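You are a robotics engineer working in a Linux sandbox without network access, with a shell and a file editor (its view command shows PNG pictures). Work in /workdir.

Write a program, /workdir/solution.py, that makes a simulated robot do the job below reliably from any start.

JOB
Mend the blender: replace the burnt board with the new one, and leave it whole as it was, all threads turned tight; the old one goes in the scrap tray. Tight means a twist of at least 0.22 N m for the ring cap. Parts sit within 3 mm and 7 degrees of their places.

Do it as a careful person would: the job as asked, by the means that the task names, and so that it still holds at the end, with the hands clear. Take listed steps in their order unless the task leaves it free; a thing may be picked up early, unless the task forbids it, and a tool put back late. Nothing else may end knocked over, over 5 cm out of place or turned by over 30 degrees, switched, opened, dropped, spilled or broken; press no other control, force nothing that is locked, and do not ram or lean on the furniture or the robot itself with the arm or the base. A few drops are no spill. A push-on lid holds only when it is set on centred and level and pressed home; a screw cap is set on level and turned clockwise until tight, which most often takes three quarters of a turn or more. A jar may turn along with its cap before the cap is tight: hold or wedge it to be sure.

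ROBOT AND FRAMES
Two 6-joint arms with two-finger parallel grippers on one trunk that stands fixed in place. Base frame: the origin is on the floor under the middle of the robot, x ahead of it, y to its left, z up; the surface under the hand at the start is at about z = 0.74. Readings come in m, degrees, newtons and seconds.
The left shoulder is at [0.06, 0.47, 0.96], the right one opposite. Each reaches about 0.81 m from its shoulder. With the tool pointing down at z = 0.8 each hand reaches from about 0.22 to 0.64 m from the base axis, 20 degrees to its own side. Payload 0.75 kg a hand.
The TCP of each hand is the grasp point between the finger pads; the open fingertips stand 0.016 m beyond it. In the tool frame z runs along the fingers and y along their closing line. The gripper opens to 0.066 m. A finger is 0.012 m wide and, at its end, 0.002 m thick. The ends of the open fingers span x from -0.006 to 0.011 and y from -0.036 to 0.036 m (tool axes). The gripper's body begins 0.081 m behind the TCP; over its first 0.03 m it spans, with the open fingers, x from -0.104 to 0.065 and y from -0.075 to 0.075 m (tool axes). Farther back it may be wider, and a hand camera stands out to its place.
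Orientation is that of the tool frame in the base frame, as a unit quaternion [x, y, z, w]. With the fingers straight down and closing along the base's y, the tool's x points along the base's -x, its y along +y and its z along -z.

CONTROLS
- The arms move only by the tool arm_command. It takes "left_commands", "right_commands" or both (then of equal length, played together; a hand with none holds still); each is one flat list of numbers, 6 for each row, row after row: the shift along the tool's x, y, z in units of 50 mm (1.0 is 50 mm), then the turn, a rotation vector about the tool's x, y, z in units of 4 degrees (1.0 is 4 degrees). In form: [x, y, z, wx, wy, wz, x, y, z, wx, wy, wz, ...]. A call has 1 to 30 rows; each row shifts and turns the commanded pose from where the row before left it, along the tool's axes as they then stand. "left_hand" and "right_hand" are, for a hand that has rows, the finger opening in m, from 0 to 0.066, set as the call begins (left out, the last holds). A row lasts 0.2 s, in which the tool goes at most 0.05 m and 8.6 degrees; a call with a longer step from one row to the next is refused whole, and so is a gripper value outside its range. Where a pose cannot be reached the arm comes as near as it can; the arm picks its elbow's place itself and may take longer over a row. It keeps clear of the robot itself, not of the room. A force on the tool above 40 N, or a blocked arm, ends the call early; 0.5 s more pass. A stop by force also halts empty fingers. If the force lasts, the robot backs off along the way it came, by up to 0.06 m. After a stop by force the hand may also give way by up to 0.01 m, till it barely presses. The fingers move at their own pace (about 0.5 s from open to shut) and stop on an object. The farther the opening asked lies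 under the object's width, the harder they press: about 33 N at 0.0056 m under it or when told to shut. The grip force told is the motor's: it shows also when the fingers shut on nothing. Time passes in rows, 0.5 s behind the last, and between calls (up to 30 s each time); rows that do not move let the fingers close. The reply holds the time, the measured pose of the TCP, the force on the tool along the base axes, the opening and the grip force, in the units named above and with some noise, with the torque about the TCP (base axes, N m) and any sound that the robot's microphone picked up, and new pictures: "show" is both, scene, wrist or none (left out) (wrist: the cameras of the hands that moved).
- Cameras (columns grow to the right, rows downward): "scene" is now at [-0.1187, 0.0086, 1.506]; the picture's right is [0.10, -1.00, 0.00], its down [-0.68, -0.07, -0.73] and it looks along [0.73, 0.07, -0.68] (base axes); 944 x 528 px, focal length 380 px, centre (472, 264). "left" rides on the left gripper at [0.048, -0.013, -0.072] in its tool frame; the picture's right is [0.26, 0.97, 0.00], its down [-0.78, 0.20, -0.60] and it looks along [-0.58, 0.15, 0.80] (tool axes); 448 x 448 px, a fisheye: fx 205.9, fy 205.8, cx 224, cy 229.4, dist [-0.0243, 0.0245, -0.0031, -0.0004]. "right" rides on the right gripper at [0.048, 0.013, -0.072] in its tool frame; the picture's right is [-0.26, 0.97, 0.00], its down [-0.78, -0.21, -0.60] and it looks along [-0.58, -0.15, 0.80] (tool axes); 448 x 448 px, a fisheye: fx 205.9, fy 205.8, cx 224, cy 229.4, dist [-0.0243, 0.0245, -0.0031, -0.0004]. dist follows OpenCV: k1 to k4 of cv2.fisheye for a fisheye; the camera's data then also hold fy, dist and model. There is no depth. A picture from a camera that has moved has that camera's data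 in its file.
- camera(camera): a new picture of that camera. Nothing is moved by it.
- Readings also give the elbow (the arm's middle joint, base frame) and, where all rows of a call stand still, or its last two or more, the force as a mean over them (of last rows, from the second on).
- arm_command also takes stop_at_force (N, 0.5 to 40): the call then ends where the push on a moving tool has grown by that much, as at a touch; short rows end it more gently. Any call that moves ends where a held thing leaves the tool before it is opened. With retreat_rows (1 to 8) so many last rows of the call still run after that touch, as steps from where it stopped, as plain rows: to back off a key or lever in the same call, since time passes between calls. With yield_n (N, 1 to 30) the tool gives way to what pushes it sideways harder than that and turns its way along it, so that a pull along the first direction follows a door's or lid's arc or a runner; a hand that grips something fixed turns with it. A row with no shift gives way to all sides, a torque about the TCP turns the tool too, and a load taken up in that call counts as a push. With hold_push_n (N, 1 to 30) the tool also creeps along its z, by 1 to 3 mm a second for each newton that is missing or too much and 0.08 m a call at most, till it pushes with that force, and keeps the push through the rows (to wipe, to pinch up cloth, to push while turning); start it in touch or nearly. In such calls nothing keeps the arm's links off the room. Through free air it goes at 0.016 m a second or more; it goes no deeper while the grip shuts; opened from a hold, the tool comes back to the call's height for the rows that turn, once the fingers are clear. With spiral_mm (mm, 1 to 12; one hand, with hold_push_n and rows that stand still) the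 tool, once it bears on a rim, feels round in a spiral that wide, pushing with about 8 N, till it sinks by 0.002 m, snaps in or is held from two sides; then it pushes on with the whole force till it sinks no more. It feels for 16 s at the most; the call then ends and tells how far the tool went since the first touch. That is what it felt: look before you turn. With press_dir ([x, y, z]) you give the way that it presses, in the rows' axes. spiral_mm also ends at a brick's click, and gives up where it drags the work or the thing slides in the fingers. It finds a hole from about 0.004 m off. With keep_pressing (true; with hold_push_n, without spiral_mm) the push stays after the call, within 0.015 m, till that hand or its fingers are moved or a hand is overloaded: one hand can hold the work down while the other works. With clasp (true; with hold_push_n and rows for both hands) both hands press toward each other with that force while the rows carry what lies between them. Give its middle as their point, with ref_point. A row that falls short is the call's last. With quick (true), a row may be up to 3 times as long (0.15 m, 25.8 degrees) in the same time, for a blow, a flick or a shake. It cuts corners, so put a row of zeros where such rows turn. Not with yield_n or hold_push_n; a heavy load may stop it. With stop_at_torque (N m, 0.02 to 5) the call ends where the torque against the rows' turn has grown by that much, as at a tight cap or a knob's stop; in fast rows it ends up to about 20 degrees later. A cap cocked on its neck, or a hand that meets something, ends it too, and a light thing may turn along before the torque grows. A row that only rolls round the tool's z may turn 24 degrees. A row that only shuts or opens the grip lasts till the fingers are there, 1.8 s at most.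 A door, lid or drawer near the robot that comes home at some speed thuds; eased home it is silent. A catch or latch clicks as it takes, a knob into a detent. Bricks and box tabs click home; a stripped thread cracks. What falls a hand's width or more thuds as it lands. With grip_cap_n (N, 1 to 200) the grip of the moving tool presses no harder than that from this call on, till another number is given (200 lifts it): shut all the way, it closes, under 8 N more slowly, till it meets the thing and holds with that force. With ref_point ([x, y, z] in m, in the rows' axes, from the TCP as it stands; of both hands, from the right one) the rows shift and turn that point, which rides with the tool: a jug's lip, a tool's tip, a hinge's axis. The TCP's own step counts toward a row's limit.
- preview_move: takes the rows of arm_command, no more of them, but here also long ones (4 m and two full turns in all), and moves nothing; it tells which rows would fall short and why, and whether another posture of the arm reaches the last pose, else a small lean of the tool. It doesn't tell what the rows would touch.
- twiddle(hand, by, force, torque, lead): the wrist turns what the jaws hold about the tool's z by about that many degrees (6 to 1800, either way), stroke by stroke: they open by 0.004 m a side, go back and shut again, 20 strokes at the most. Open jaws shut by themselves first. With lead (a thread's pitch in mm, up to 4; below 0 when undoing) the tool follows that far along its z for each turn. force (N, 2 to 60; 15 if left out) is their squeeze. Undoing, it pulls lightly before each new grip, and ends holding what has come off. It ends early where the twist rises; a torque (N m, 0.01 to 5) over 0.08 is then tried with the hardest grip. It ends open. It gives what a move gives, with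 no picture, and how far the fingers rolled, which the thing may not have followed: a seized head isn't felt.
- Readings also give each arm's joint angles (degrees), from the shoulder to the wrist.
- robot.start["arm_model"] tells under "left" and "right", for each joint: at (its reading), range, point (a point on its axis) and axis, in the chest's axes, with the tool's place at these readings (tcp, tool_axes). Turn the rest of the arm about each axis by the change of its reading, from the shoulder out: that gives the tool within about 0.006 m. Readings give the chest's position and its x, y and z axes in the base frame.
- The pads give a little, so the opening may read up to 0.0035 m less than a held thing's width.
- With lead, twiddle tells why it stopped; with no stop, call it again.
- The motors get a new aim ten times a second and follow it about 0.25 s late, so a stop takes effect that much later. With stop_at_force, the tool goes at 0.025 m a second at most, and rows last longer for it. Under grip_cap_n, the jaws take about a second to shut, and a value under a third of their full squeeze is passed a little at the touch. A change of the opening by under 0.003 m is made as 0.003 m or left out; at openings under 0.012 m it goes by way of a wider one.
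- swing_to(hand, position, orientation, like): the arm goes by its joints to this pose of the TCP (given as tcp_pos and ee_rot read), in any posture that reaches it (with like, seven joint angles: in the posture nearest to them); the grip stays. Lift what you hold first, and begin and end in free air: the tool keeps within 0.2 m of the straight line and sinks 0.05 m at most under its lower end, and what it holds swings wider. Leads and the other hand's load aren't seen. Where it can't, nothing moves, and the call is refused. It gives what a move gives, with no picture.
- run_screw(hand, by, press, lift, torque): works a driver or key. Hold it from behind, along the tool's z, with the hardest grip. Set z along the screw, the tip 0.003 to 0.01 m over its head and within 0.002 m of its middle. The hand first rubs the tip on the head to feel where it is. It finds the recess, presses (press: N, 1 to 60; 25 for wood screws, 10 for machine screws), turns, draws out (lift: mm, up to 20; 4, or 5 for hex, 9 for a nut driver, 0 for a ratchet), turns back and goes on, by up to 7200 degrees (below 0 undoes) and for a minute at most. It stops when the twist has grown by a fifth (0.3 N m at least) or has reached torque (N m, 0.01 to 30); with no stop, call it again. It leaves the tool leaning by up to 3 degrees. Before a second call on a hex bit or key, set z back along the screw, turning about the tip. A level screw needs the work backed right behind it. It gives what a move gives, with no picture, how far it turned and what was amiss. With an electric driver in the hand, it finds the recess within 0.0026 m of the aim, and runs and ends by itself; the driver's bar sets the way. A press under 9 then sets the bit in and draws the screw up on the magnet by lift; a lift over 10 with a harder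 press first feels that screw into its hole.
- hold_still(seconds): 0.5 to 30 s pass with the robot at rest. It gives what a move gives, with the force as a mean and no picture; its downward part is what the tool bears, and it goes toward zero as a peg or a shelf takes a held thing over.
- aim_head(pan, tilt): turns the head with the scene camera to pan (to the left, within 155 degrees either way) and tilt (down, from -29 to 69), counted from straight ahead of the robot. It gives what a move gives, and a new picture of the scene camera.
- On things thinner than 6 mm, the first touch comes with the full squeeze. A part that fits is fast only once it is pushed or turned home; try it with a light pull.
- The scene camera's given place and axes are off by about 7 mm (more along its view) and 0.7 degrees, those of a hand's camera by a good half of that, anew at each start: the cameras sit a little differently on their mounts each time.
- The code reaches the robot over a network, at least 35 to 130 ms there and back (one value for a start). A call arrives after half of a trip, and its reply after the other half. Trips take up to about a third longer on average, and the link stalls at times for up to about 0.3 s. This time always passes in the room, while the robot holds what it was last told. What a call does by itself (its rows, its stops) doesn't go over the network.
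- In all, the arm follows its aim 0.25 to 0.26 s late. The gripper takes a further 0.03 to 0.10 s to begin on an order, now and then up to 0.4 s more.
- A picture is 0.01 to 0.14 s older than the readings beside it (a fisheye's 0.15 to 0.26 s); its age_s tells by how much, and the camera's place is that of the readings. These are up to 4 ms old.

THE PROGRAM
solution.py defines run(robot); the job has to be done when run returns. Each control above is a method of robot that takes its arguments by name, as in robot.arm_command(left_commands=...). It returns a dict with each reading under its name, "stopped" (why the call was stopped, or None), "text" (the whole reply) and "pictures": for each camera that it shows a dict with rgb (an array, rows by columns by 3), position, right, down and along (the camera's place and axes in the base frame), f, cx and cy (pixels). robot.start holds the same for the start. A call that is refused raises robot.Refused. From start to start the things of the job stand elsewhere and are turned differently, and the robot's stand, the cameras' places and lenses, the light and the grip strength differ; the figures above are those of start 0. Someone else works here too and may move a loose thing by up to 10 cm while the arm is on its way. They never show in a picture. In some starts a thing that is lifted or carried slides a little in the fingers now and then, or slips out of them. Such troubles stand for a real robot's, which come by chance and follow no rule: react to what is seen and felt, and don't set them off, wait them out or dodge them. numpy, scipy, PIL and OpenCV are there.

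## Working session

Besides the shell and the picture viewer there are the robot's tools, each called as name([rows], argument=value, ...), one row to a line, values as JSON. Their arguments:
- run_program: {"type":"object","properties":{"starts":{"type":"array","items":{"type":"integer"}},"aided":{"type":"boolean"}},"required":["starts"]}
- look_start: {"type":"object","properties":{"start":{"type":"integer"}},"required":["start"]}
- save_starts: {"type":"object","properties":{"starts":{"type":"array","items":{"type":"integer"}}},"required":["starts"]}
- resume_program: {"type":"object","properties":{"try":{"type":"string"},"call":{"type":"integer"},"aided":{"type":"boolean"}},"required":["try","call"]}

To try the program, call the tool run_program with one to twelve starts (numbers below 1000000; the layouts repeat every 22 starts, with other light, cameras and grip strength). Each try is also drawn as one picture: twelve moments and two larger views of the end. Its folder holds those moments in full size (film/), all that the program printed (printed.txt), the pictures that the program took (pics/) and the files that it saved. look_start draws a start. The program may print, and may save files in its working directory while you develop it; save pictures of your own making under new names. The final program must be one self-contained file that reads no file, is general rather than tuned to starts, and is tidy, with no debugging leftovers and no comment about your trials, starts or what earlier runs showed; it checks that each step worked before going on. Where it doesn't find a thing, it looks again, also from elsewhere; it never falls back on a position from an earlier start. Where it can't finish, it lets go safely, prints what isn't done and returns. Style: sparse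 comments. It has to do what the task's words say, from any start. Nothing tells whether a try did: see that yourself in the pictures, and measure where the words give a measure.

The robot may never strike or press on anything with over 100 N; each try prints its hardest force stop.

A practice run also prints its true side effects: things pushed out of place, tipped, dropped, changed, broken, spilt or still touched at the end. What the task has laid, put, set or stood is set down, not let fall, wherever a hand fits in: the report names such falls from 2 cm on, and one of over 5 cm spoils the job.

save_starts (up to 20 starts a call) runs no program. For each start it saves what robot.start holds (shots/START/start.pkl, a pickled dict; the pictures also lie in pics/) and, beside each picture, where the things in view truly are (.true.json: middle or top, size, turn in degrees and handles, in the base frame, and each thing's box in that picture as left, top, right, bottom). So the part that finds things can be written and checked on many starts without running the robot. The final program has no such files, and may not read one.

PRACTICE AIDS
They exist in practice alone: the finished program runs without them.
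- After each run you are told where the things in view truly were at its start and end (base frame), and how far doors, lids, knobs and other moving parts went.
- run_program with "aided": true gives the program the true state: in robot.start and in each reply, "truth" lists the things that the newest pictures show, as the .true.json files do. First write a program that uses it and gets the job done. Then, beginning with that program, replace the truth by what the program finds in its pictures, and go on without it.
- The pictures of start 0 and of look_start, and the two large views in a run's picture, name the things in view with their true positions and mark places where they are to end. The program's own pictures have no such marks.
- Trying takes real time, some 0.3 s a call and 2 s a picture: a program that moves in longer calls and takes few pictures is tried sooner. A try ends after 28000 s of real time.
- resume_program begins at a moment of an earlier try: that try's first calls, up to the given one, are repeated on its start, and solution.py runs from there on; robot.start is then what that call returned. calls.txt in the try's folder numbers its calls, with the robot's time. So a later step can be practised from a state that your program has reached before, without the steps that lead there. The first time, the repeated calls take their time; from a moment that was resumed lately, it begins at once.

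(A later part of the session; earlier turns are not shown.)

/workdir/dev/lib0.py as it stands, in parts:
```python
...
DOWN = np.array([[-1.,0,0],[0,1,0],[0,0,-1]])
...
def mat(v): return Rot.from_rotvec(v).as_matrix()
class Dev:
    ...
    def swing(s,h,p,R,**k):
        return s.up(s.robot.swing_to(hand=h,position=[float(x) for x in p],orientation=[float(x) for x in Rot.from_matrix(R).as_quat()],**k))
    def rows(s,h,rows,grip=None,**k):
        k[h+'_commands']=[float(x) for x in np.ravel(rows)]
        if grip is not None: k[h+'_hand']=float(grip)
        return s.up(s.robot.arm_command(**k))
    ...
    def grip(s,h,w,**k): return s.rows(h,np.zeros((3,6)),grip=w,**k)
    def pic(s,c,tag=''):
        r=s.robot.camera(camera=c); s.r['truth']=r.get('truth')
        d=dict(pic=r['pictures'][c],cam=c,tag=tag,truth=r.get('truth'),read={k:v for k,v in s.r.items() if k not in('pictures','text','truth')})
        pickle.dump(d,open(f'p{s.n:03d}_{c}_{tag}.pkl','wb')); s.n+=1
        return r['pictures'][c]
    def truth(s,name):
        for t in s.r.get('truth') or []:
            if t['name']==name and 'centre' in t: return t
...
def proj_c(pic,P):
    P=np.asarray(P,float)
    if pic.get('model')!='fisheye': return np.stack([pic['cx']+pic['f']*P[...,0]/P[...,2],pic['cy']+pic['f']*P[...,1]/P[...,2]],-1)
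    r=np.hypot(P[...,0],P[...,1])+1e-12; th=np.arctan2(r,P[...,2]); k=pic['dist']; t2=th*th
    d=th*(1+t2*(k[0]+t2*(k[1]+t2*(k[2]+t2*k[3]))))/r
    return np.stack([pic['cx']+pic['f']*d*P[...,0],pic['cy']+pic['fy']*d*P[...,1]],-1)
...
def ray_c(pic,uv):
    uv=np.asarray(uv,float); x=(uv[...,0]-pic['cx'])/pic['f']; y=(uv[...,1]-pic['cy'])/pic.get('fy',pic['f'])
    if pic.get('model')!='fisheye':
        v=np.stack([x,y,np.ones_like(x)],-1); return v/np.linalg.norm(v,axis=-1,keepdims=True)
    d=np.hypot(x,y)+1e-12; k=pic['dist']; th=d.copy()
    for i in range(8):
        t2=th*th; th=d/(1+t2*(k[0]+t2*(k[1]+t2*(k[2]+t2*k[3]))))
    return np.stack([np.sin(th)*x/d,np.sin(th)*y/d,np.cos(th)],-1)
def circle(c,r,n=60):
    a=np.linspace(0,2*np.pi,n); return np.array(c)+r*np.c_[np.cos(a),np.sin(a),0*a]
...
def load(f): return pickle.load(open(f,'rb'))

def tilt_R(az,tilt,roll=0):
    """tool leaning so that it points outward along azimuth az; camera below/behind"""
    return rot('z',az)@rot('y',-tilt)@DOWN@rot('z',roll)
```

View /tmp/a.png

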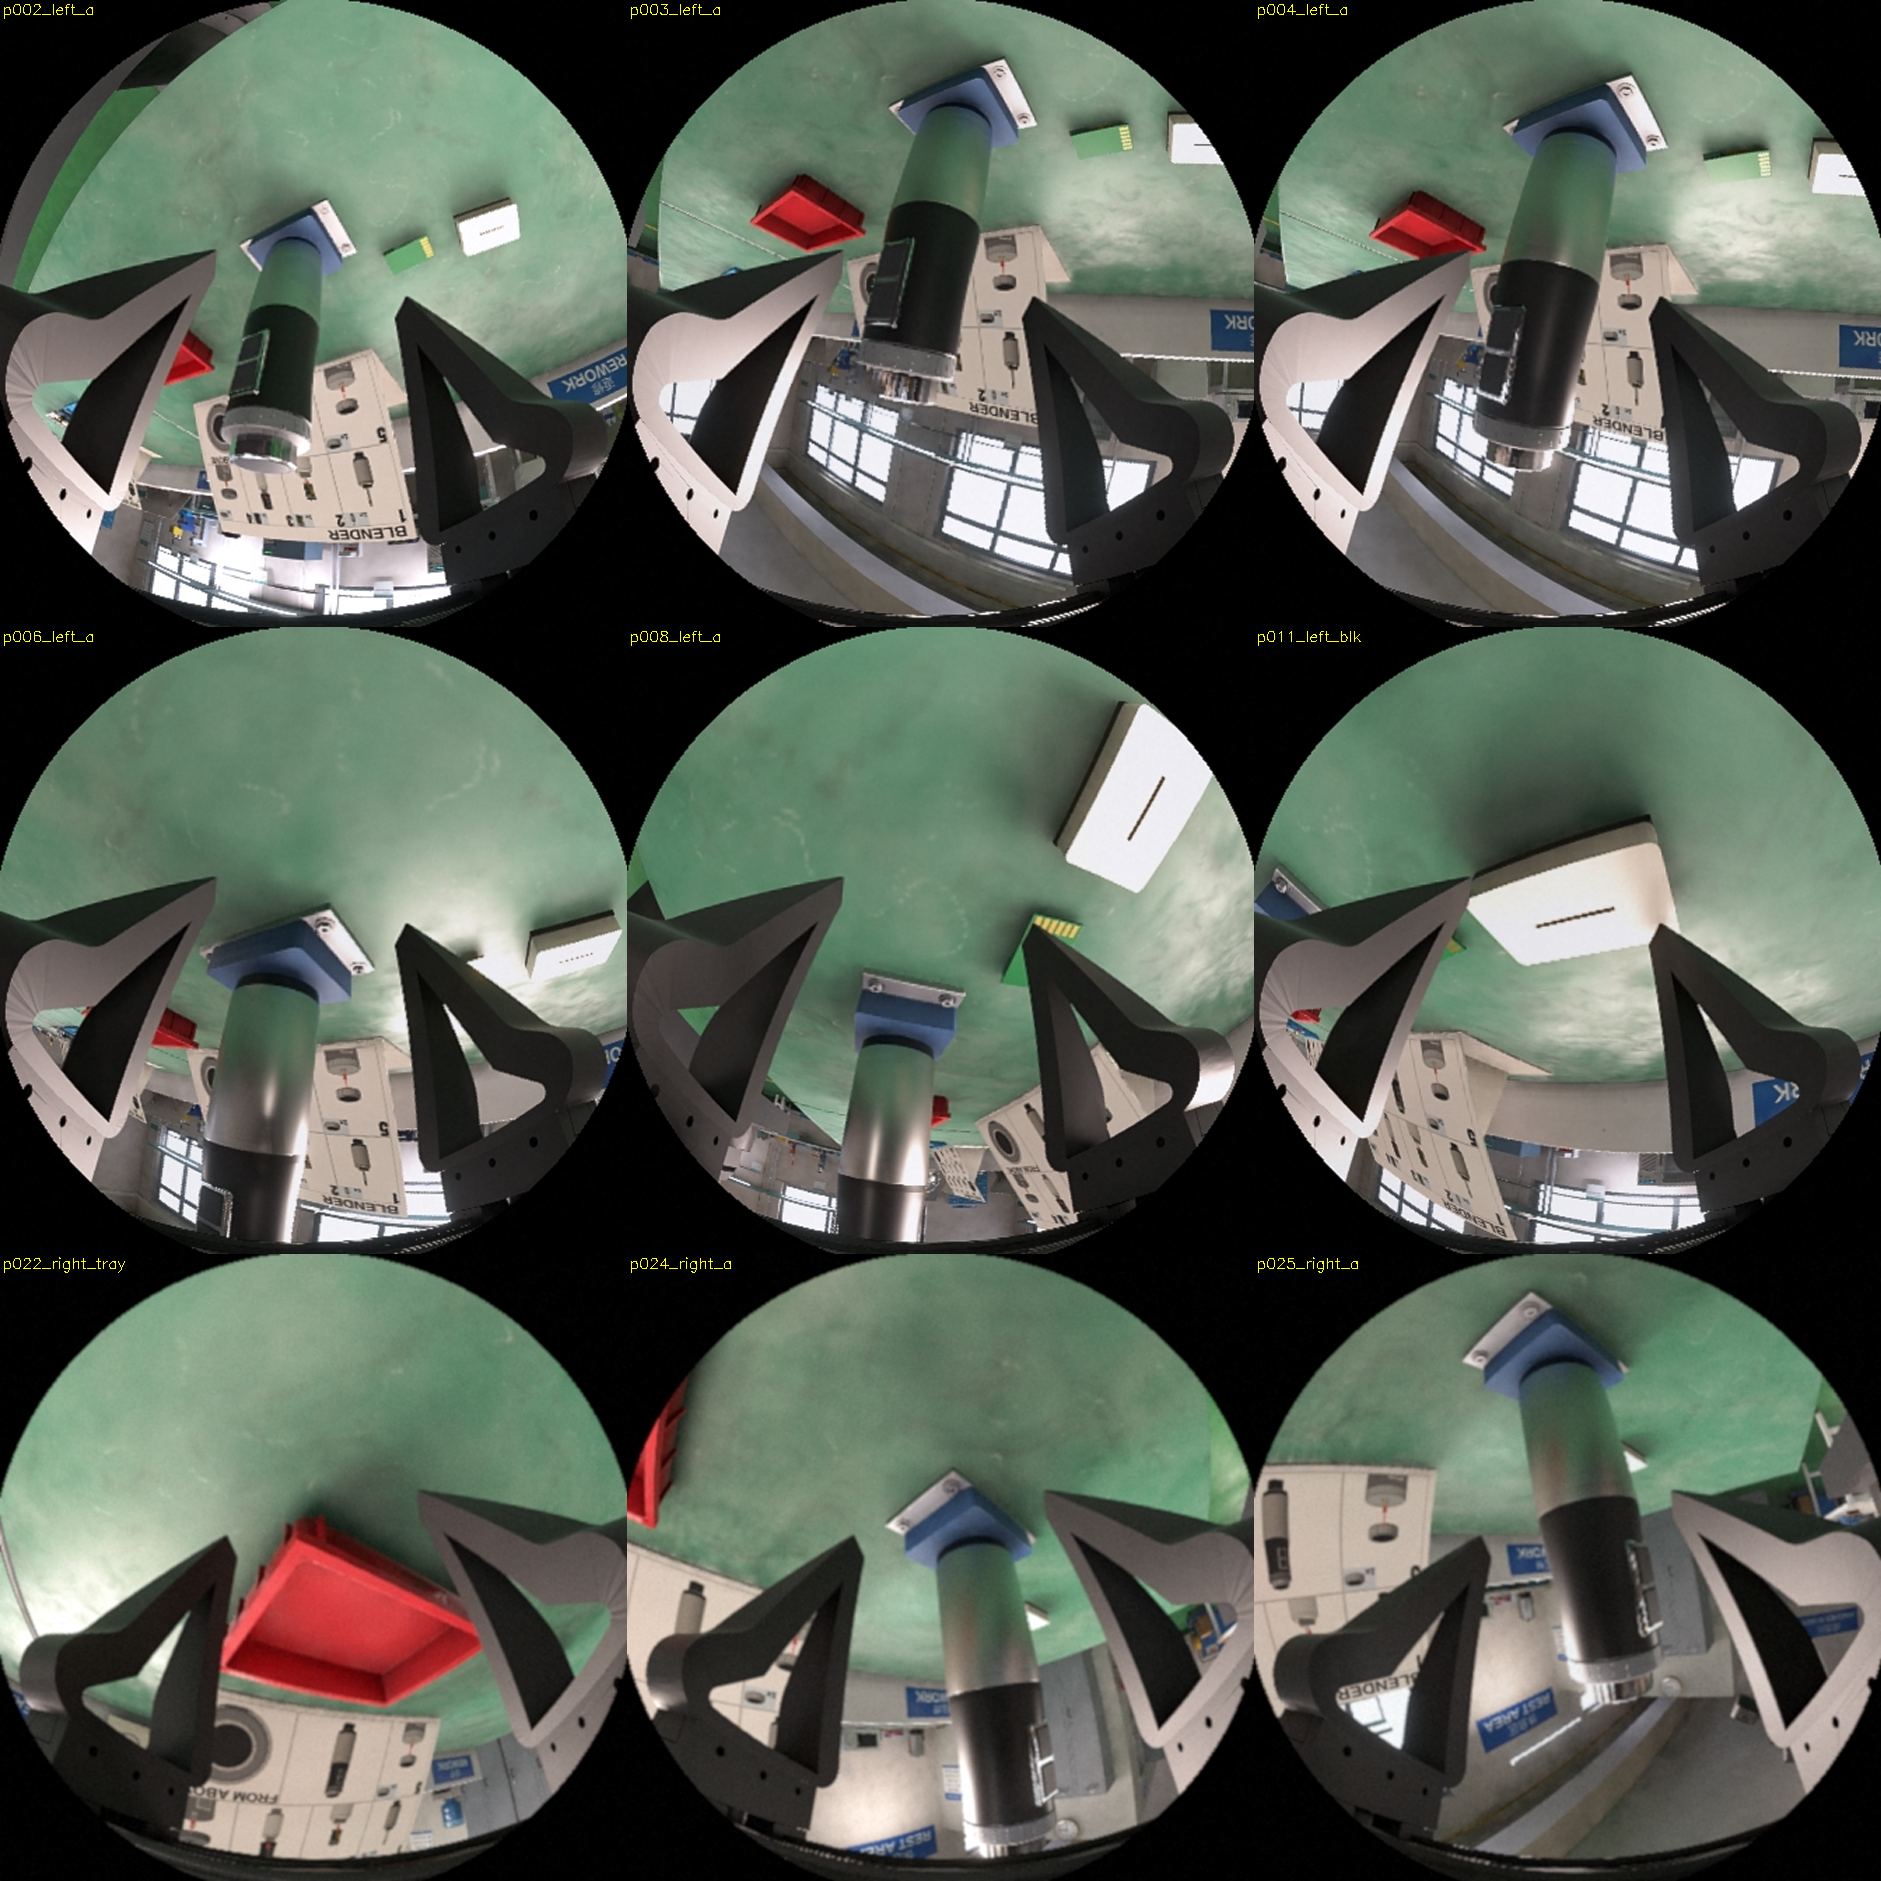

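```bash
cd /workdir; cat > dev/crop.py <<'EOF'
import sys,pickle,cv2,numpy as np,glob
def getim(f):
    f=glob.glob(f)[0]
    return pickle.load(open(f,'rb'))['pic']['rgb'][...,::-1].copy() if f.endswith('pkl') else cv2.imread(f)
def crop(f,x0,y0,w,h,sc,gam=1.0,grid=20):
    im=getim(f) if isinstance(f,str) else f
    im=im[y0:y0+h,x0:x0+w]; im=np.pad(im,((0,h-im.shape[0]),(0,w-im.shape[1]),(0,0)))
    im=((im/255.)**gam*255).astype(np.uint8); im=cv2.resize(im,None,fx=sc,fy=sc,interpolation=cv2.INTER_CUBIC)
    if grid:
      for x in range((x0//grid+1)*grid,x0+w,grid):
        X=int((x-x0+.5)*sc); cv2.line(im,(X,0),(X,6),(0,255,255)); cv2.putText(im,str(x),(X-10,17),0,.35,(0,255,255))
      for y in range((y0//grid+1)*grid,y0+h,grid):
        Y=int((y-y0+.5)*sc); cv2.line(im,(0,Y),(6,Y),(0,255,255)); cv2.putText(im,str(y),(8,Y+4),0,.35,(0,255,255))
    return im
def grid(ims,cols,out='/tmp/a.png'):
    ims=list(ims)
    H=max(i.shape[0] for i in ims);W=max(i.shape[1] for i in ims)
    ims=[np.pad(i,((0,H-i.shape[0]),(0,W-i.shape[1]),(0,0))) for i in ims]
    while len(ims)%cols: ims.append(ims[0]*0)
    cv2.imwrite(out,np.vstack([np.hstack(ims[i:i+cols]) for i in range(0,len(ims),cols)]))
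EOF
cd runs/006_start6; python3 - <<'EOF'
import sys; sys.path.insert(0,'/workdir/dev')
from crop import *
grid([crop('p008*',100,160,110,100,5,.7),crop('p008*',260,190,110,100,5,.7),crop('p006*',130,185,150,100,4),
crop('p008*',150,225,110,100,5),crop('p003*',170,25,130,100,5),crop('p003*',140,220,130,100,5)],3)
EOF
```

```text
(no output)
```

View /tmp/a.png

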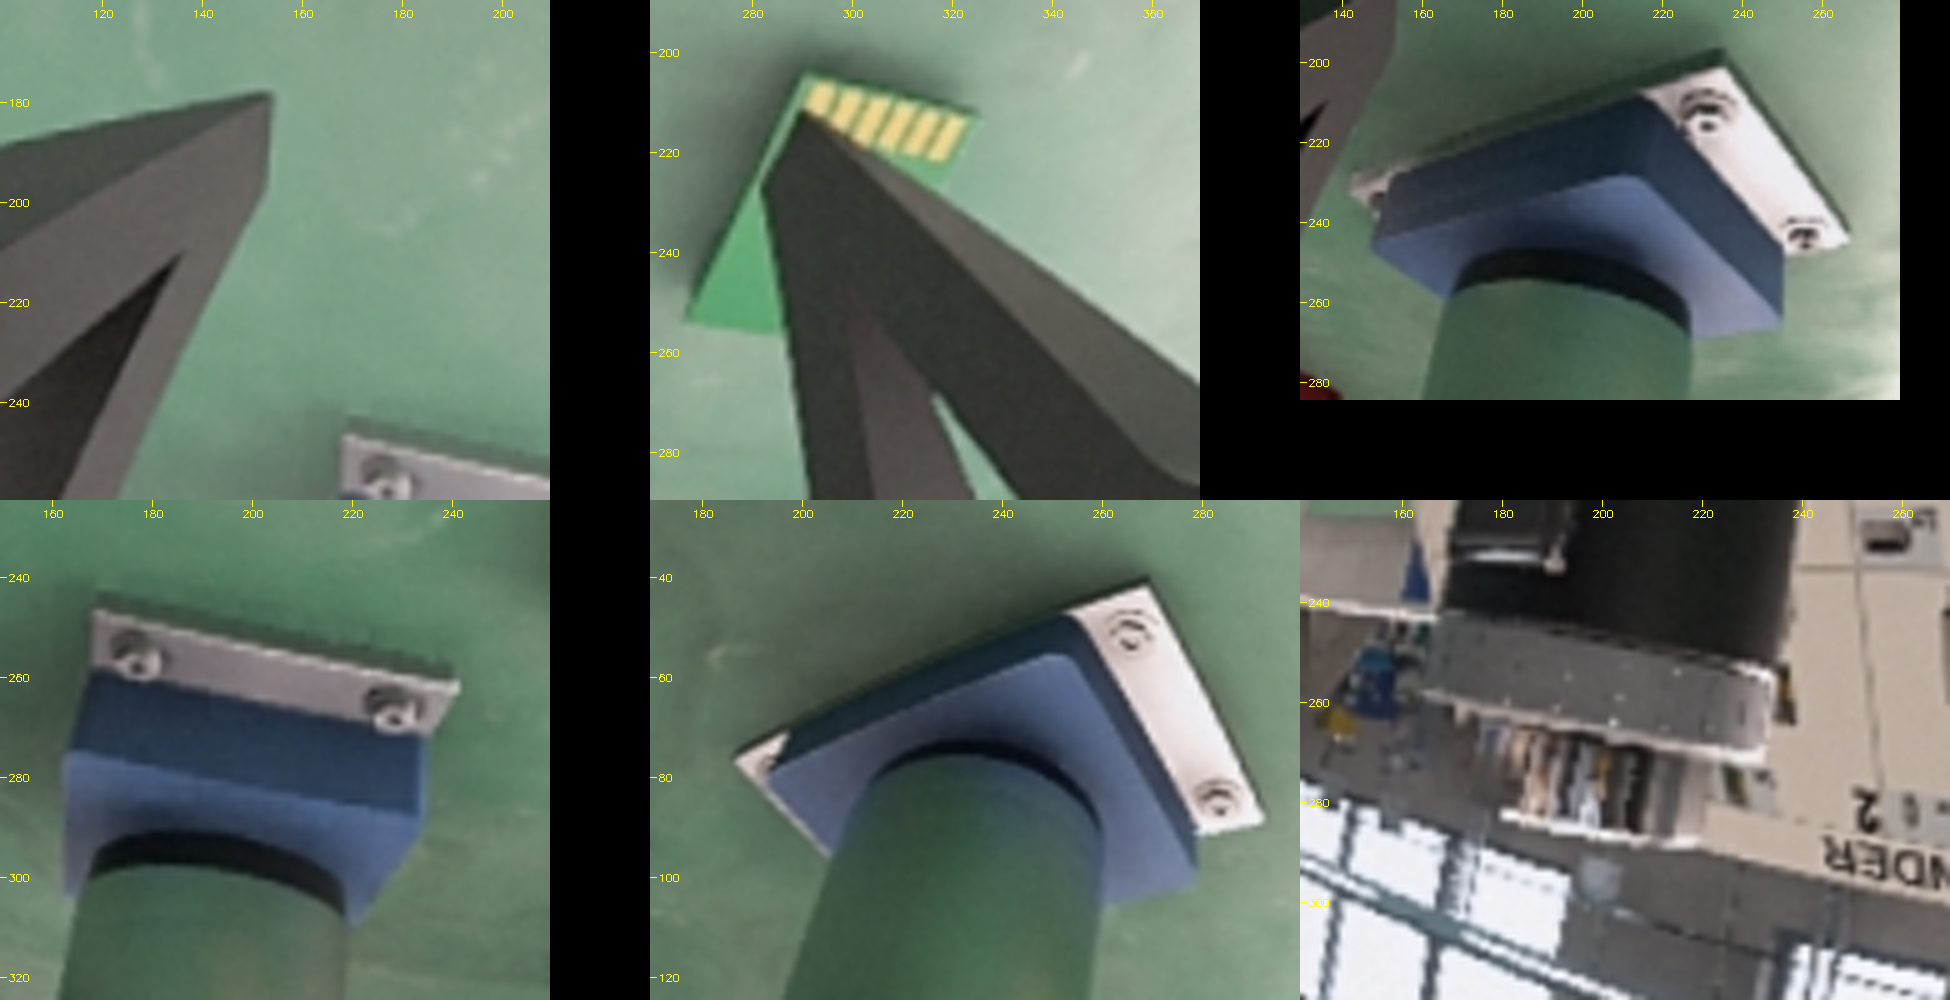

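```bash
cd /workdir; cat > dev/vis0.py <<'EOF'
import sys; sys.path.insert(0,'/workdir/dev')
from lib0 import *
import cv2,glob
from scipy.optimize import least_squares
from crop import crop,grid
SH={'left':np.array([.06,.47,.96]),'right':np.array([.06,-.47,.96])}
PTS=np.array([[0,0,0],[0,0,0],[.0596,0,.3],[.0596,0,.5],[.0596,0,.6],[.0596,0,.7]])
TCP0=np.array([.0596,0,.7997])
def axes(h):
    s=-1. if h=='left' else 1.
    return np.array([[0,0,s],[0,1,0],[0,1,0],[0,0,s],[0,1,0],[0,0,s]])
def fk(h,q,full=False):
    R=np.eye(3);t=np.zeros(3);ps=[];As=[]
    for a,p,x in zip(axes(h),PTS,q):
        ps.append(R@p+t+SH[h]);As.append(R@a)
        Q=mat(a*x);t=R@(p-Q@p)+t;R=R@Q
    p=R@TCP0+t+SH[h]
    return (p,R,np.array(ps),np.array(As)) if full else (p,R)
MOUNT={}
for h,s in(('left',1),('right',-1)):
    C=np.array([[.2565*s,.9665,0],[-.7753,.2055*s,-.597],[-.577,.153*s,.802]]).T
    u,_,vt=np.linalg.svd(C);MOUNT[h]=(np.array([.048,-.013*s,-.0725]),u@vt)
class View:
    def __init__(s,d):
        s.pic=d['pic'];s.h=d['cam'];s.img=s.pic['rgb'].astype(np.float32);s.read=r=d['read'];s.truth=d.get('truth')
        if s.h!='scene':
            s.q=np.radians(np.delete(r[s.h+'_joint angles'],2));s.w=r[s.h+'_grip_width']
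            s.p=np.array(r[s.h+'_tcp_pos']);s.R=Rot.from_quat(r[s.h+'_ee_rot']).as_matrix()
    def sample(s,uv,img=None):
        img=s.img if img is None else img
        sh=uv.shape[:-1];m=uv.reshape(sh[0],-1,2).astype(np.float32)
        o=cv2.remap(img,m[...,0],m[...,1],cv2.INTER_CUBIC,borderMode=cv2.BORDER_REPLICATE)
        return o.reshape(sh+img.shape[2:])
def seg(a,b,n):
    a=np.array(a,float);b=np.array(b,float);t=((np.arange(n)+.5)/n)[:,None]
    return a+(b-a)*t,np.tile((b-a)/np.linalg.norm(b-a),(n,1))
def rect_e(sx,sy,z,n=8,cut=0.0):
    o=[]
    for s in(1,-1):
        o+=[seg([s*sx/2,-s*(sy/2-cut),z],[s*sx/2,s*(sy/2-cut),z],n),seg([s*(sx/2-cut),s*sy/2,z],[-s*(sx/2-cut),s*sy/2,z],n)]
    return cat(o)
def circ_e(r,z,n=36):
    a=(np.arange(n)+.5)*2*np.pi/n
    return np.c_[r*np.cos(a),r*np.sin(a),z+0*a],np.c_[-np.sin(a),np.cos(a),0*a]
def sil_e(r0,z0,r1,z1,c,n=8):
    t=(np.arange(n)+.5)/n;d=np.hypot(c[0],c[1]);a0=np.arctan2(c[1],c[0]);k=(r1-r0)/(z1-z0)
    b=np.arccos(np.clip((r0+k*(c[2]-z0))/d,-1,1));o=[]
    for s in(1,-1):
        u=np.array([np.cos(a0+s*b),np.sin(a0+s*b),0]);A=u*r0+[0,0,z0];B=u*r1+[0,0,z1]
        o.append(seg(A,B,n) if s>0 else seg(B,A,n))
    return cat(o)
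def cat(o): return np.vstack([x[0] for x in o]),np.vstack([x[1] for x in o])
def hit_hull(c,P,N,d,eps=.0015):
    """segment c->P (shortened) meets convex {N x<=d}"""
    D=P-c;L=np.linalg.norm(D,axis=1);a=D@N.T;b=d-N@c
    with np.errstate(divide='ignore',invalid='ignore'): t=b/a
    lo=np.where(a<0,t,0).max(1).clip(0);hi=np.where(a>0,t,1).min(1)
    return np.minimum(hi,1-eps/L)-lo>1e-9
def box_h(sx,sy,z0,z1,m=0): return np.vstack([np.eye(3),-np.eye(3)]),np.array([sx/2,sy/2,z1,sx/2,sy/2,-z0])+m
def cone_h(r0,z0,r1,z1,m=0,n=32):
    a=np.arange(n)*2*np.pi/n;k=(r1-r0)/(z1-z0)
    return np.vstack([np.c_[np.cos(a),np.sin(a),-k+0*a],[0,0,1],[0,0,-1]]),np.r_[r0-k*z0+0*a,z1,-z0]+m
from scipy.spatial import ConvexHull
def hull_h(P,m=0):
    e=ConvexHull(P).equations;return e[:,:3],-e[:,3]+m
def measure(v,uv,nrm,L,chan=None,sig=None,thr=6):
    s=np.arange(-L-1.5,L+1.51,.5);tan=nrm[:,::-1]*[1,-1]
    prof=sum(v.sample(uv[:,None]+s[None,:,None]*nrm[:,None]+k*tan[:,None]) for k in(-1,0,1))/3
    g=prof[:,2:]-prof[:,:-2];s=s[1:-1]
    G=np.linalg.norm(g,axis=2) if chan is None else np.maximum(g@chan,0)
    pk=(G[:,1:-1]>=G[:,2:])&(G[:,1:-1]>G[:,:-2])
    sc=np.where(pk,np.sqrt(G[:,1:-1])*np.exp(-.5*(s[1:-1]/(sig or L*.7))**2),0)
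    i=sc.argmax(1)+1;k=np.arange(len(uv));a,b,c=G[k,i-1],G[k,i],G[k,i+1]
    off=s[i]+.25*(a-c)/np.minimum(a-2*b+c,-1e-6);ok=(sc.max(1)>0)&(b>thr)
    return off,ok,b,g[k,i].sum(1)/np.sqrt(3)/(np.linalg.norm(g[k,i],axis=1)+1e-6)
def normals(v,Pc,Tc):
    uv=proj_c(v.pic,Pc);t=proj_c(v.pic,Pc+Tc*1e-4)-uv;t/=np.linalg.norm(t,axis=1,keepdims=True)+1e-12
    return uv,t[:,::-1]*[-1,1]
def inside(v,uv,m=6):
    H,W=v.img.shape[:2];ok=(uv[:,0]>m)&(uv[:,0]<W-m)&(uv[:,1]>m)&(uv[:,1]<H-m)
    if v.h!='scene': ok&=np.hypot(uv[:,0]-224,uv[:,1]-229.4)<228-m
    return ok
EOF
cat > dev/fit_finger.py <<'EOF'
from vis0 import *
# finger edges, local frame: y=0 pad plane, +y outward
def fedges(x):
    xa,xb,ya,kx,kf,ky,zt=x
    return cat([seg([xa,0,zt],[-xb,0,zt],8),                       # tip edge
                seg([-xb,0,zt],[-xb-kf*.04,0,zt-.04],16),           # far edge of pad
                seg([xa+kx*.02,ya+ky*.02,zt-.02],[xa,ya,zt],12)])   # outer near edge
views=[]
for s in range(20):
    d=pickle.load(open(f'/workdir/shots/{s}/start.pkl','rb'))
    for h in('left','right'): views.append((f'{s}{h}',View(dict(pic=d['pictures'][h],cam=h,read=d))))
for f in sorted(glob.glob('/workdir/runs/005_start17/p0*left*.pkl'))[7:12]: views.append(('17left',View(load(f))))
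keys=sorted({k for k,v in views});
def fpts(v,x,m):
    P,T=fedges(x);P=np.vstack([(P+[0,v.w/2,0])*[1,s,1] for s in(1,-1)]);T=np.vstack([T*[s,1,s] for s in(1,-1)])
    c,C=MOUNT[v.h];C=mat(m[3:])@C;return (P-c-m[:3])@C,T@C
x=np.array([.006,.006,.002,.3,.0,.5,.016]);M={k:np.zeros(6) for k in keys}
if __name__=='__main__':
  v=views[-4][1]
  # initial slopes from one picture
  v=View(load(glob.glob('/workdir/runs/006_start6/p008*')[0]))
  obs=np.array([[154,178],[153,197],[122,260],[100,189],[290.5,211],[281.5,227],[291,290],[369,267]])
  def r0(z):
    xx=np.r_[.006,.006,.001,z[3:6],.016];Pc,Tc=fpts(v,xx,np.r_[z[:3],0,0,0]);o=[]
    c,C=MOUNT['left'];c=c+z[:3]
    for s,ob in((-1,obs[:4]),(1,obs[4:])):
        f=lambda p:((np.array(p)+[0,v.w/2,0])*[1,s,1]-c)@C
        o+=list(proj_c(v.pic,f([.006,0,.016]))-ob[0])+list(proj_c(v.pic,f([-.006,0,.016]))-ob[1])
        for a,b,u in(([-.006,0,.016],[-.006-z[4]*.04,0,-.024],ob[2]),([.006,.001,.016],[.006+z[3]*.02,.001+z[5]*.02,-.004],ob[3])):
            n=np.cross(f(a),f(b));o.append(206*n@ray_c(v.pic,u)/np.linalg.norm(n))
    return np.array(o)
  r=least_squares(r0,[0,0,0,.3,0,.5]);print(r.x,r.fun);x[2]=.001;x[3:6]=r.x[3:]
  # per-view grid search
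  for k,v in views:
    g=cv2.GaussianBlur(np.log(v.img[...,1]+10),(0,0),1.2);best=(-1e9,)
    for dz in np.arange(-.008,.0081,.002):
     for dx in np.arange(-.008,.0081,.001):
      for dy in np.arange(-.008,.0081,.001):
        m=np.array([dx,dy,dz,0,0,0]);uv,n=normals(v,*fpts(v,x,m))
        sc=np.clip(v.sample((uv+2*n)[:,None],g)-v.sample((uv-2*n)[:,None],g),-.5,.5).mean()
        if abs(sc)>best[0]: best=(abs(sc),m,sc)
    if not M[k].any(): M[k]=best[1]
  print(best)
  for it in range(4):
    ob=[]
    for k,v in views:
        uv,n=normals(v,*fpts(v,x,M[k]));off,ok,b,pol=measure(v,uv,n,3,np.array([0,np.sign(best[2]),0.]));ob.append((uv+off[:,None]*n,n,ok))
    def res(z):
        xx=np.r_[z[:6],.016];o=[(z[0]-z[1])/1e-5]
        mm={k:z[6+6*i:12+6*i] for i,k in enumerate(keys)}
        for (k,v),(u,n,ok) in zip(views,ob): o+=list((((proj_c(v.pic,fpts(v,xx,mm[k])[0])-u)*n).sum(1))[ok]/.4)
        return np.r_[o,(z[6:].reshape(-1,6)/[.003,.003,.003,.004,.004,.004]).ravel()]
    r=least_squares(res,np.r_[x[:6],np.ravel([M[k] for k in keys])],loss='soft_l1',x_scale='jac',max_nfev=8)
    x[:6]=r.x[:6];M={k:r.x[6+6*i:12+6*i] for i,k in enumerate(keys)};print(x,np.median(abs(r.fun))*.4)
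  A=np.array([M[k] for k in keys]);
  for h in('left','right'):
    i=[h in k for k in keys];print(h,A[i].mean(0)*1000,A[i].std(0)*1000)
  ims=[]
  for k,v in views[:6]+views[-3:]:
    im=crop(v.pic['rgb'][...,::-1],90,140,280,190,2,grid=0)
    for u in proj_c(v.pic,fpts(v,x,M[k])[0]): cv2.circle(im,tuple(np.int32((u-[90,140]+.5)*2)),1,(0,0,255),-1)
    ims.append(im)
  grid(ims,3);pickle.dump((x,M),open('/workdir/dev/finger.pkl','wb'))
EOF
cd dev; time python3 fit_finger.py
```

```text
[-0.0025  0.0022  0.0051  0.1819  0.1465  0.4007] [-0.513  -1.4336 -1.6498  2.2556  2.0133  0.     -0.5848 -2.3742 -1.1038  0.779   1.3312 -0.    ]
(np.float32(0.3455976), array([-0.007,  0.001,  0.006,  0.   ,  0.   ,  0.   ]), np.float32(0.3455976))
[ 0.0056  0.0055 -0.0007  0.2042  0.163   0.4122  0.016 ] 0.27702380212689315
[ 0.0055  0.0056 -0.0025  0.247   0.1641  0.3033  0.016 ] 0.14386108232624292
[ 0.0054  0.0055 -0.0024  0.2441  0.1659  0.3127  0.016 ] 0.1458025247934015
[ 0.0055  0.0055 -0.0023  0.243   0.1663  0.3155  0.016 ] 0.14207976271559827
left [-3.0944  2.6163 -1.7777 22.4214 -1.893   0.1899] [2.362  2.6879 4.1348 8.5957 5.6351 6.1699]
right [ -2.6482  -2.5538  -1.3051 -24.6179  -1.0282  -3.8819] [2.739  2.2746 3.9574 7.6898 3.459  3.9456]
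real	0m35.395s
user	0m39.110s
sys	0m0.399s
```

View /tmp/a.png

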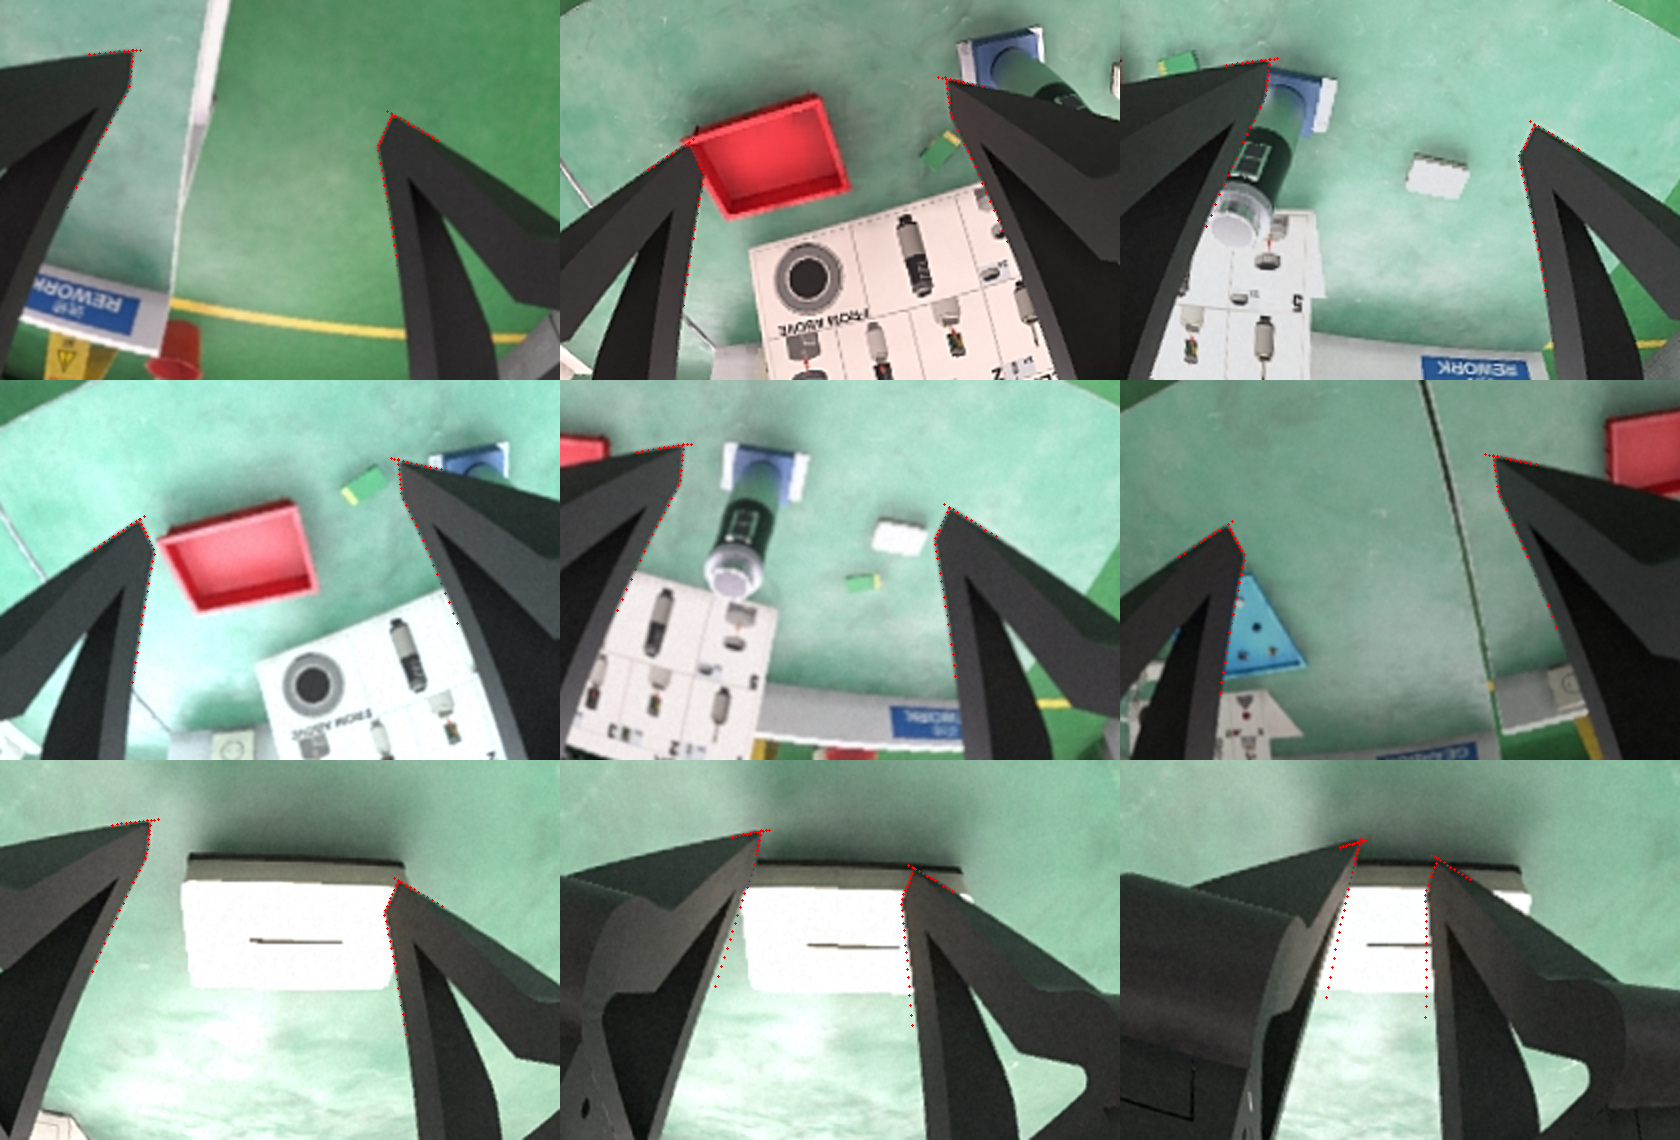

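```bash
cd /workdir
cat > solution.py <<'EOF'
import sys; sys.path.insert(0,'/workdir/dev')
from lib0 import *
def run(robot):
    D=Dev(robot)
    D.swing('right',[0.3,-0.4,1.1],DOWN)
    D.swing('left',[0.3,0.45,1.05],DOWN)
    robot.aim_head(pan=8,tilt=48); D.pic('scene')
    B=np.array(D.truth('top knob')['centre']); B[2]=0
    def shot(h,p,R,tag):
        try:
            D.swing(h,p,R); D.rows(h,np.zeros((2,6))); D.pic(h,tag)
        except robot.Refused as e: print('refused',tag,e)
    for h,y in(('left',.35),('right',-.35)):
        D.swing(h,[0.3,y,0.85],DOWN)
        for g in(.05,.035,.02,.008,0,.03,.066):
            D.grip(h,g); D.rows(h,np.zeros((2,6))); D.pic(h,'g')
        D.swing(h,[0.3,y,1.05],DOWN)
    L=np.array([0.06,0.47,0]); u=(B-L)/np.linalg.norm(B-L); az=np.degrees(np.arctan2(u[1],u[0]))
    shot('left',B-0.15*u+[0,0,1.02],tilt_R(az,0),'a')
    shot('left',B-0.10*u+[0,0,0.95],tilt_R(az,10),'a')
    shot('left',B-0.10*u+[0,0,0.86],tilt_R(az,10),'a')
    shot('left',B-0.10*u+[0,0,0.95],tilt_R(az,10),'a')
    shot('left',B-0.07*u+[0,0,0.97],tilt_R(az,35),'a')
    shot('left',B+[0.0,0.18,0.92],tilt_R(-60,0),'a')
    shot('left',B+[0.0,0.12,1.03],tilt_R(-40,0),'a')
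    for a,t in((0,0),(-45,0),(-90,0),(-45,0),(0,0),(45,0),(90,0),(0,0),(0,12),(0,0),(-90,12),(-90,0),(-45,15),(-45,0)):
        shot('left',B+[0,0,1.02],tilt_R(a,t),'top')
    for d in((.03,0,0),(0,0,0),(-.03,0,0),(0,0,0),(0,.03,0),(0,0,0),(0,-.03,0),(0,0,0),(0,0,.03),(0,0,0)):
        shot('left',B+[0,0,1.02]+d,tilt_R(0,0),'d')
EOF
```

```text
(no output)
```

run_program(starts=[6,17,11], aided=true)

```text
start 6: the program ran to its end; ended at 117 s after 143 calls; force stops 0; side effects: none; picture: runs/007_start6/film.png
truly, at the start (base frame, m): new board middle [0.481, 0.225, 0.744], turned 4.0 degrees; handle shell middle [0.42, 0.12, 0.903], turned -90.0 degrees; ring cap middle [0.42, 0.12, 0.947], turned -90.0 degrees; top knob middle [0.42, 0.12, 0.96], turned -90.0 degrees; scrap tray top [0.46, -0.18, 0.744], turned -90.0 degrees; blender body middle [0.42, 0.12, 0.854], turned -90.0 degrees; scrap tray middle [0.46, -0.18, 0.757], turned -90.0 degrees; board block middle [0.48, 0.32, 0.748], turned -90.0 degrees
truly, at the end (base frame, m): new board middle [0.481, 0.225, 0.744], turned 4.0 degrees; handle shell middle [0.42, 0.12, 0.903], turned -90.0 degrees; ring cap middle [0.42, 0.12, 0.947], turned -90.0 degrees; top knob middle [0.42, 0.12, 0.96], turned -90.0 degrees; scrap tray top [0.46, -0.18, 0.744], turned -90.0 degrees; blender body middle [0.42, 0.12, 0.854], turned -90.0 degrees; board block middle [0.48, 0.32, 0.748], turned -90.0 degrees; scrap tray middle [0.46, -0.18, 0.757], turned -90.0 degrees; leaflet middle [0.72, -0.077, 0.873], turned -86.0 degrees

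start 17: the program ran to its end; ended at 115 s after 143 calls; force stops 0; side effects: none; picture: runs/007_start17/film.png
truly, at the start (base frame, m): new board middle [0.364, -0.015, 0.744], turned 169.0 degrees; handle shell middle [0.37, 0.12, 0.903], turned -90.0 degrees; ring cap middle [0.37, 0.12, 0.947], turned -90.0 degrees; top knob middle [0.37, 0.12, 0.96], turned -90.0 degrees; scrap tray top [0.41, -0.18, 0.744], turned -90.0 degrees; blender body middle [0.37, 0.12, 0.854], turned -90.0 degrees; scrap tray middle [0.41, -0.18, 0.757], turned -90.0 degrees; board block middle [0.43, 0.32, 0.748], turned -90.0 degrees
truly, at the end (base frame, m): new board middle [0.364, -0.015, 0.744], turned 169.0 degrees; handle shell middle [0.37, 0.12, 0.903], turned -90.0 degrees; ring cap middle [0.37, 0.12, 0.947], turned -90.0 degrees; top knob middle [0.37, 0.12, 0.96], turned -90.0 degrees; scrap tray top [0.41, -0.18, 0.744], turned -90.0 degrees; blender body middle [0.37, 0.12, 0.854], turned -90.0 degrees; board block middle [0.43, 0.32, 0.748], turned -90.0 degrees; scrap tray middle [0.41, -0.18, 0.757], turned -90.0 degrees; leaflet middle [0.704, -0.043, 0.873], turned -93.0 degrees

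start 11: the program ran to its end; ended at 126 s after 143 calls; force stops 0; side effects: none; picture: runs/007_start11/film.png
truly, at the start (base frame, m): new board middle [0.39, 0.204, 0.744], turned 148.0 degrees; handle shell middle [0.47, 0.17, 0.903], turned -90.0 degrees; ring cap middle [0.47, 0.17, 0.947], turned -90.0 degrees; top knob middle [0.47, 0.17, 0.96], turned -90.0 degrees; scrap tray top [0.51, -0.13, 0.744], turned -90.0 degrees; blender body middle [0.47, 0.17, 0.854], turned -90.0 degrees; board block middle [0.53, 0.37, 0.748], turned -90.0 degrees; scrap tray middle [0.51, -0.13, 0.757], turned -90.0 degrees
truly, at the end (base frame, m): new board middle [0.39, 0.204, 0.744], turned 148.0 degrees; handle shell middle [0.47, 0.17, 0.903], turned -90.0 degrees; ring cap middle [0.47, 0.17, 0.947], turned -90.0 degrees; top knob middle [0.47, 0.17, 0.96], turned -90.0 degrees; scrap tray top [0.51, -0.13, 0.744], turned -90.0 degrees; blender body middle [0.47, 0.17, 0.854], turned -90.0 degrees; board block middle [0.53, 0.37, 0.748], turned -90.0 degrees; leaflet middle [0.774, 0.088, 0.873], turned -91.0 degrees; scrap tray middle [0.51, -0.13, 0.757], turned -90.0 degrees
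```

```bash
cd /workdir/dev; cat > fit_finger.py <<'EOF'
from vis0 import *
from scipy.sparse import lil_matrix
def fedges(x):
    A=x[0:3];B=x[3:6];kf,kfy,kx,ky=x[6:10]
    return cat([seg(A+(B-A)*.12,B+(A-B)*.12,8), seg(B+np.array([-kf,kfy,-1])*.002,B+np.array([-kf,kfy,-1])*.04,16), seg(A+[0,x[10],0]+np.array([kx,ky,-1])*.022,A+[0,x[10],0]+np.array([kx,ky,-1])*.002,12)])
def fpts(v,x,m):
    P,T=fedges(x);P=np.vstack([(P+[0,v.w/2,0])*[1,s,1] for s in(1,-1)]);T=np.vstack([T*[s,1,s] for s in(1,-1)])
    c,C=MOUNT[v.h];C=mat(m[3:6])@C;return (P-c-m[:3])@C,T@C
if __name__=='__main__':
  views=[]
  for s in range(20):
    d=pickle.load(open(f'/workdir/shots/{s}/start.pkl','rb'))
    for h in('left','right'): views.append((f'{s}{h}',View(dict(pic=d['pictures'][h],cam=h,read=d))))
  for s in(6,17,11):
    for f in sorted(glob.glob(f'/workdir/runs/007_start{s}/p0*_g.pkl')):
        v=View(load(f))
        if v.w>.015: views.append((f'{s}{v.h}',v))
  keys=sorted({k for k,v in views})
  x=np.array([.006,0,.016,-.006,0,.016,.15,.04,.2,.42,.001]);M={k:np.zeros(7) for k in keys}
  for k,v in views[:40]:
    g=cv2.GaussianBlur(np.log(v.img[...,1]+10),(0,0),1.5);best=(-1e9,)
    for dz in np.arange(-.008,.0081,.002):
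     for dx in np.arange(-.008,.0081,.001):
      for dy in np.arange(-.008,.0081,.001):
        m=np.array([dx,dy,dz,0,0,0,0]);uv,n=normals(v,*fpts(v,x,m))
        sc=np.clip(v.sample((uv+2*n)[:,None],g)-v.sample((uv-2*n)[:,None],g),-.5,.5).mean()
        if sc>best[0]: best=(sc,m)
    M[k]=best[1]
  nx=len(x)
  for it,L in enumerate((6,5,3,2,2)):
    ob=[]
    for k,v in views:
        uv,n=normals(v,*fpts(v,x,M[k]));off,ok,b,pol=measure(v,uv,n,L,np.array([0,1,0.]),thr=10)
        if v.w<.045: ok[36+8:36+24]=False
        ob.append((uv+off[:,None]*n,n,ok))
    def res(z):
        o=[];mm={k:z[nx+7*i:nx+7+7*i] for i,k in enumerate(keys)}
        for (k,v),(u,n,ok) in zip(views,ob): o.append(((((proj_c(v.pic,fpts(v,z[:nx],mm[k])[0])-u)*n).sum(1))[ok]+mm[k][6])/.4)
        return np.r_[np.concatenate(o),(z[nx:].reshape(-1,7)/[.003,.003,.003,.004,.004,.004,.2]).ravel()]
    r=least_squares(res,np.r_[x,np.ravel([M[k] for k in keys])],loss='soft_l1',x_scale='jac',max_nfev=6)
    x=r.x[:nx];M={k:r.x[nx+7*i:nx+7+7*i] for i,k in enumerate(keys)};print(x,np.median(abs(r.fun))*.4)
  A=np.array([M[k] for k in keys]);
  for h in('left','right'):
    i=[h in k for k in keys];print(h,A[i].mean(0)*1000,A[i].std(0)*1000)
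  ims=[]
  for k,v in views[40:46]+views[-3:]:
    im=crop(v.pic['rgb'][...,::-1],120,150,200,130,3,grid=0)
    for u in proj_c(v.pic,fpts(v,x,M[k])[0]): cv2.circle(im,tuple(np.int32((u-[120,150]+.5)*3)),1,(0,0,255),-1)
    ims.append(im)
  grid(ims,3);pickle.dump((x,M),open('/workdir/dev/finger.pkl','wb'));print(np.round(x,5).tolist())
EOF
time python3 fit_finger.py
```

```text
[ 0.006  -0.      0.016  -0.006   0.      0.0159  0.1565  0.0396  0.2014  0.424   0.001 ] 0.38166460004408276
[ 0.006  -0.      0.016  -0.006   0.      0.0159  0.1575  0.0396  0.2016  0.4248  0.001 ] 0.34864301074810367
[ 0.0057  0.      0.0163 -0.0042 -0.      0.016   0.3204  0.0878  0.2013  0.4386  0.0016] 0.10581593877157701
[ 0.0057  0.      0.0163 -0.0041  0.      0.0163  0.3447  0.0926  0.2029  0.4357  0.0016] 0.09851212317297725
[ 0.0057  0.      0.0163 -0.0041  0.      0.0163  0.3447  0.0926  0.2029  0.4356  0.0016] 0.09800112807168371
left [-2.1318  0.6576 -0.6602  1.338  -0.0221 -2.0835  7.8006] [  2.9496   2.6688   3.7297   2.9785   2.1289   7.4186 478.258 ]
right [  -1.1379   -0.0899   -0.969    -1.6993   -1.9767   -0.8379 -113.142 ] [  3.096    2.9724   4.2225   3.9838   2.0063   4.3076 460.0277]
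[0.00571, 3e-05, 0.01626, -0.00411, 2e-05, 0.01628, 0.3447, 0.09262, 0.20293, 0.43565, 0.00162]
real	0m40.871s
user	0m43.493s
sys	0m0.428s
```

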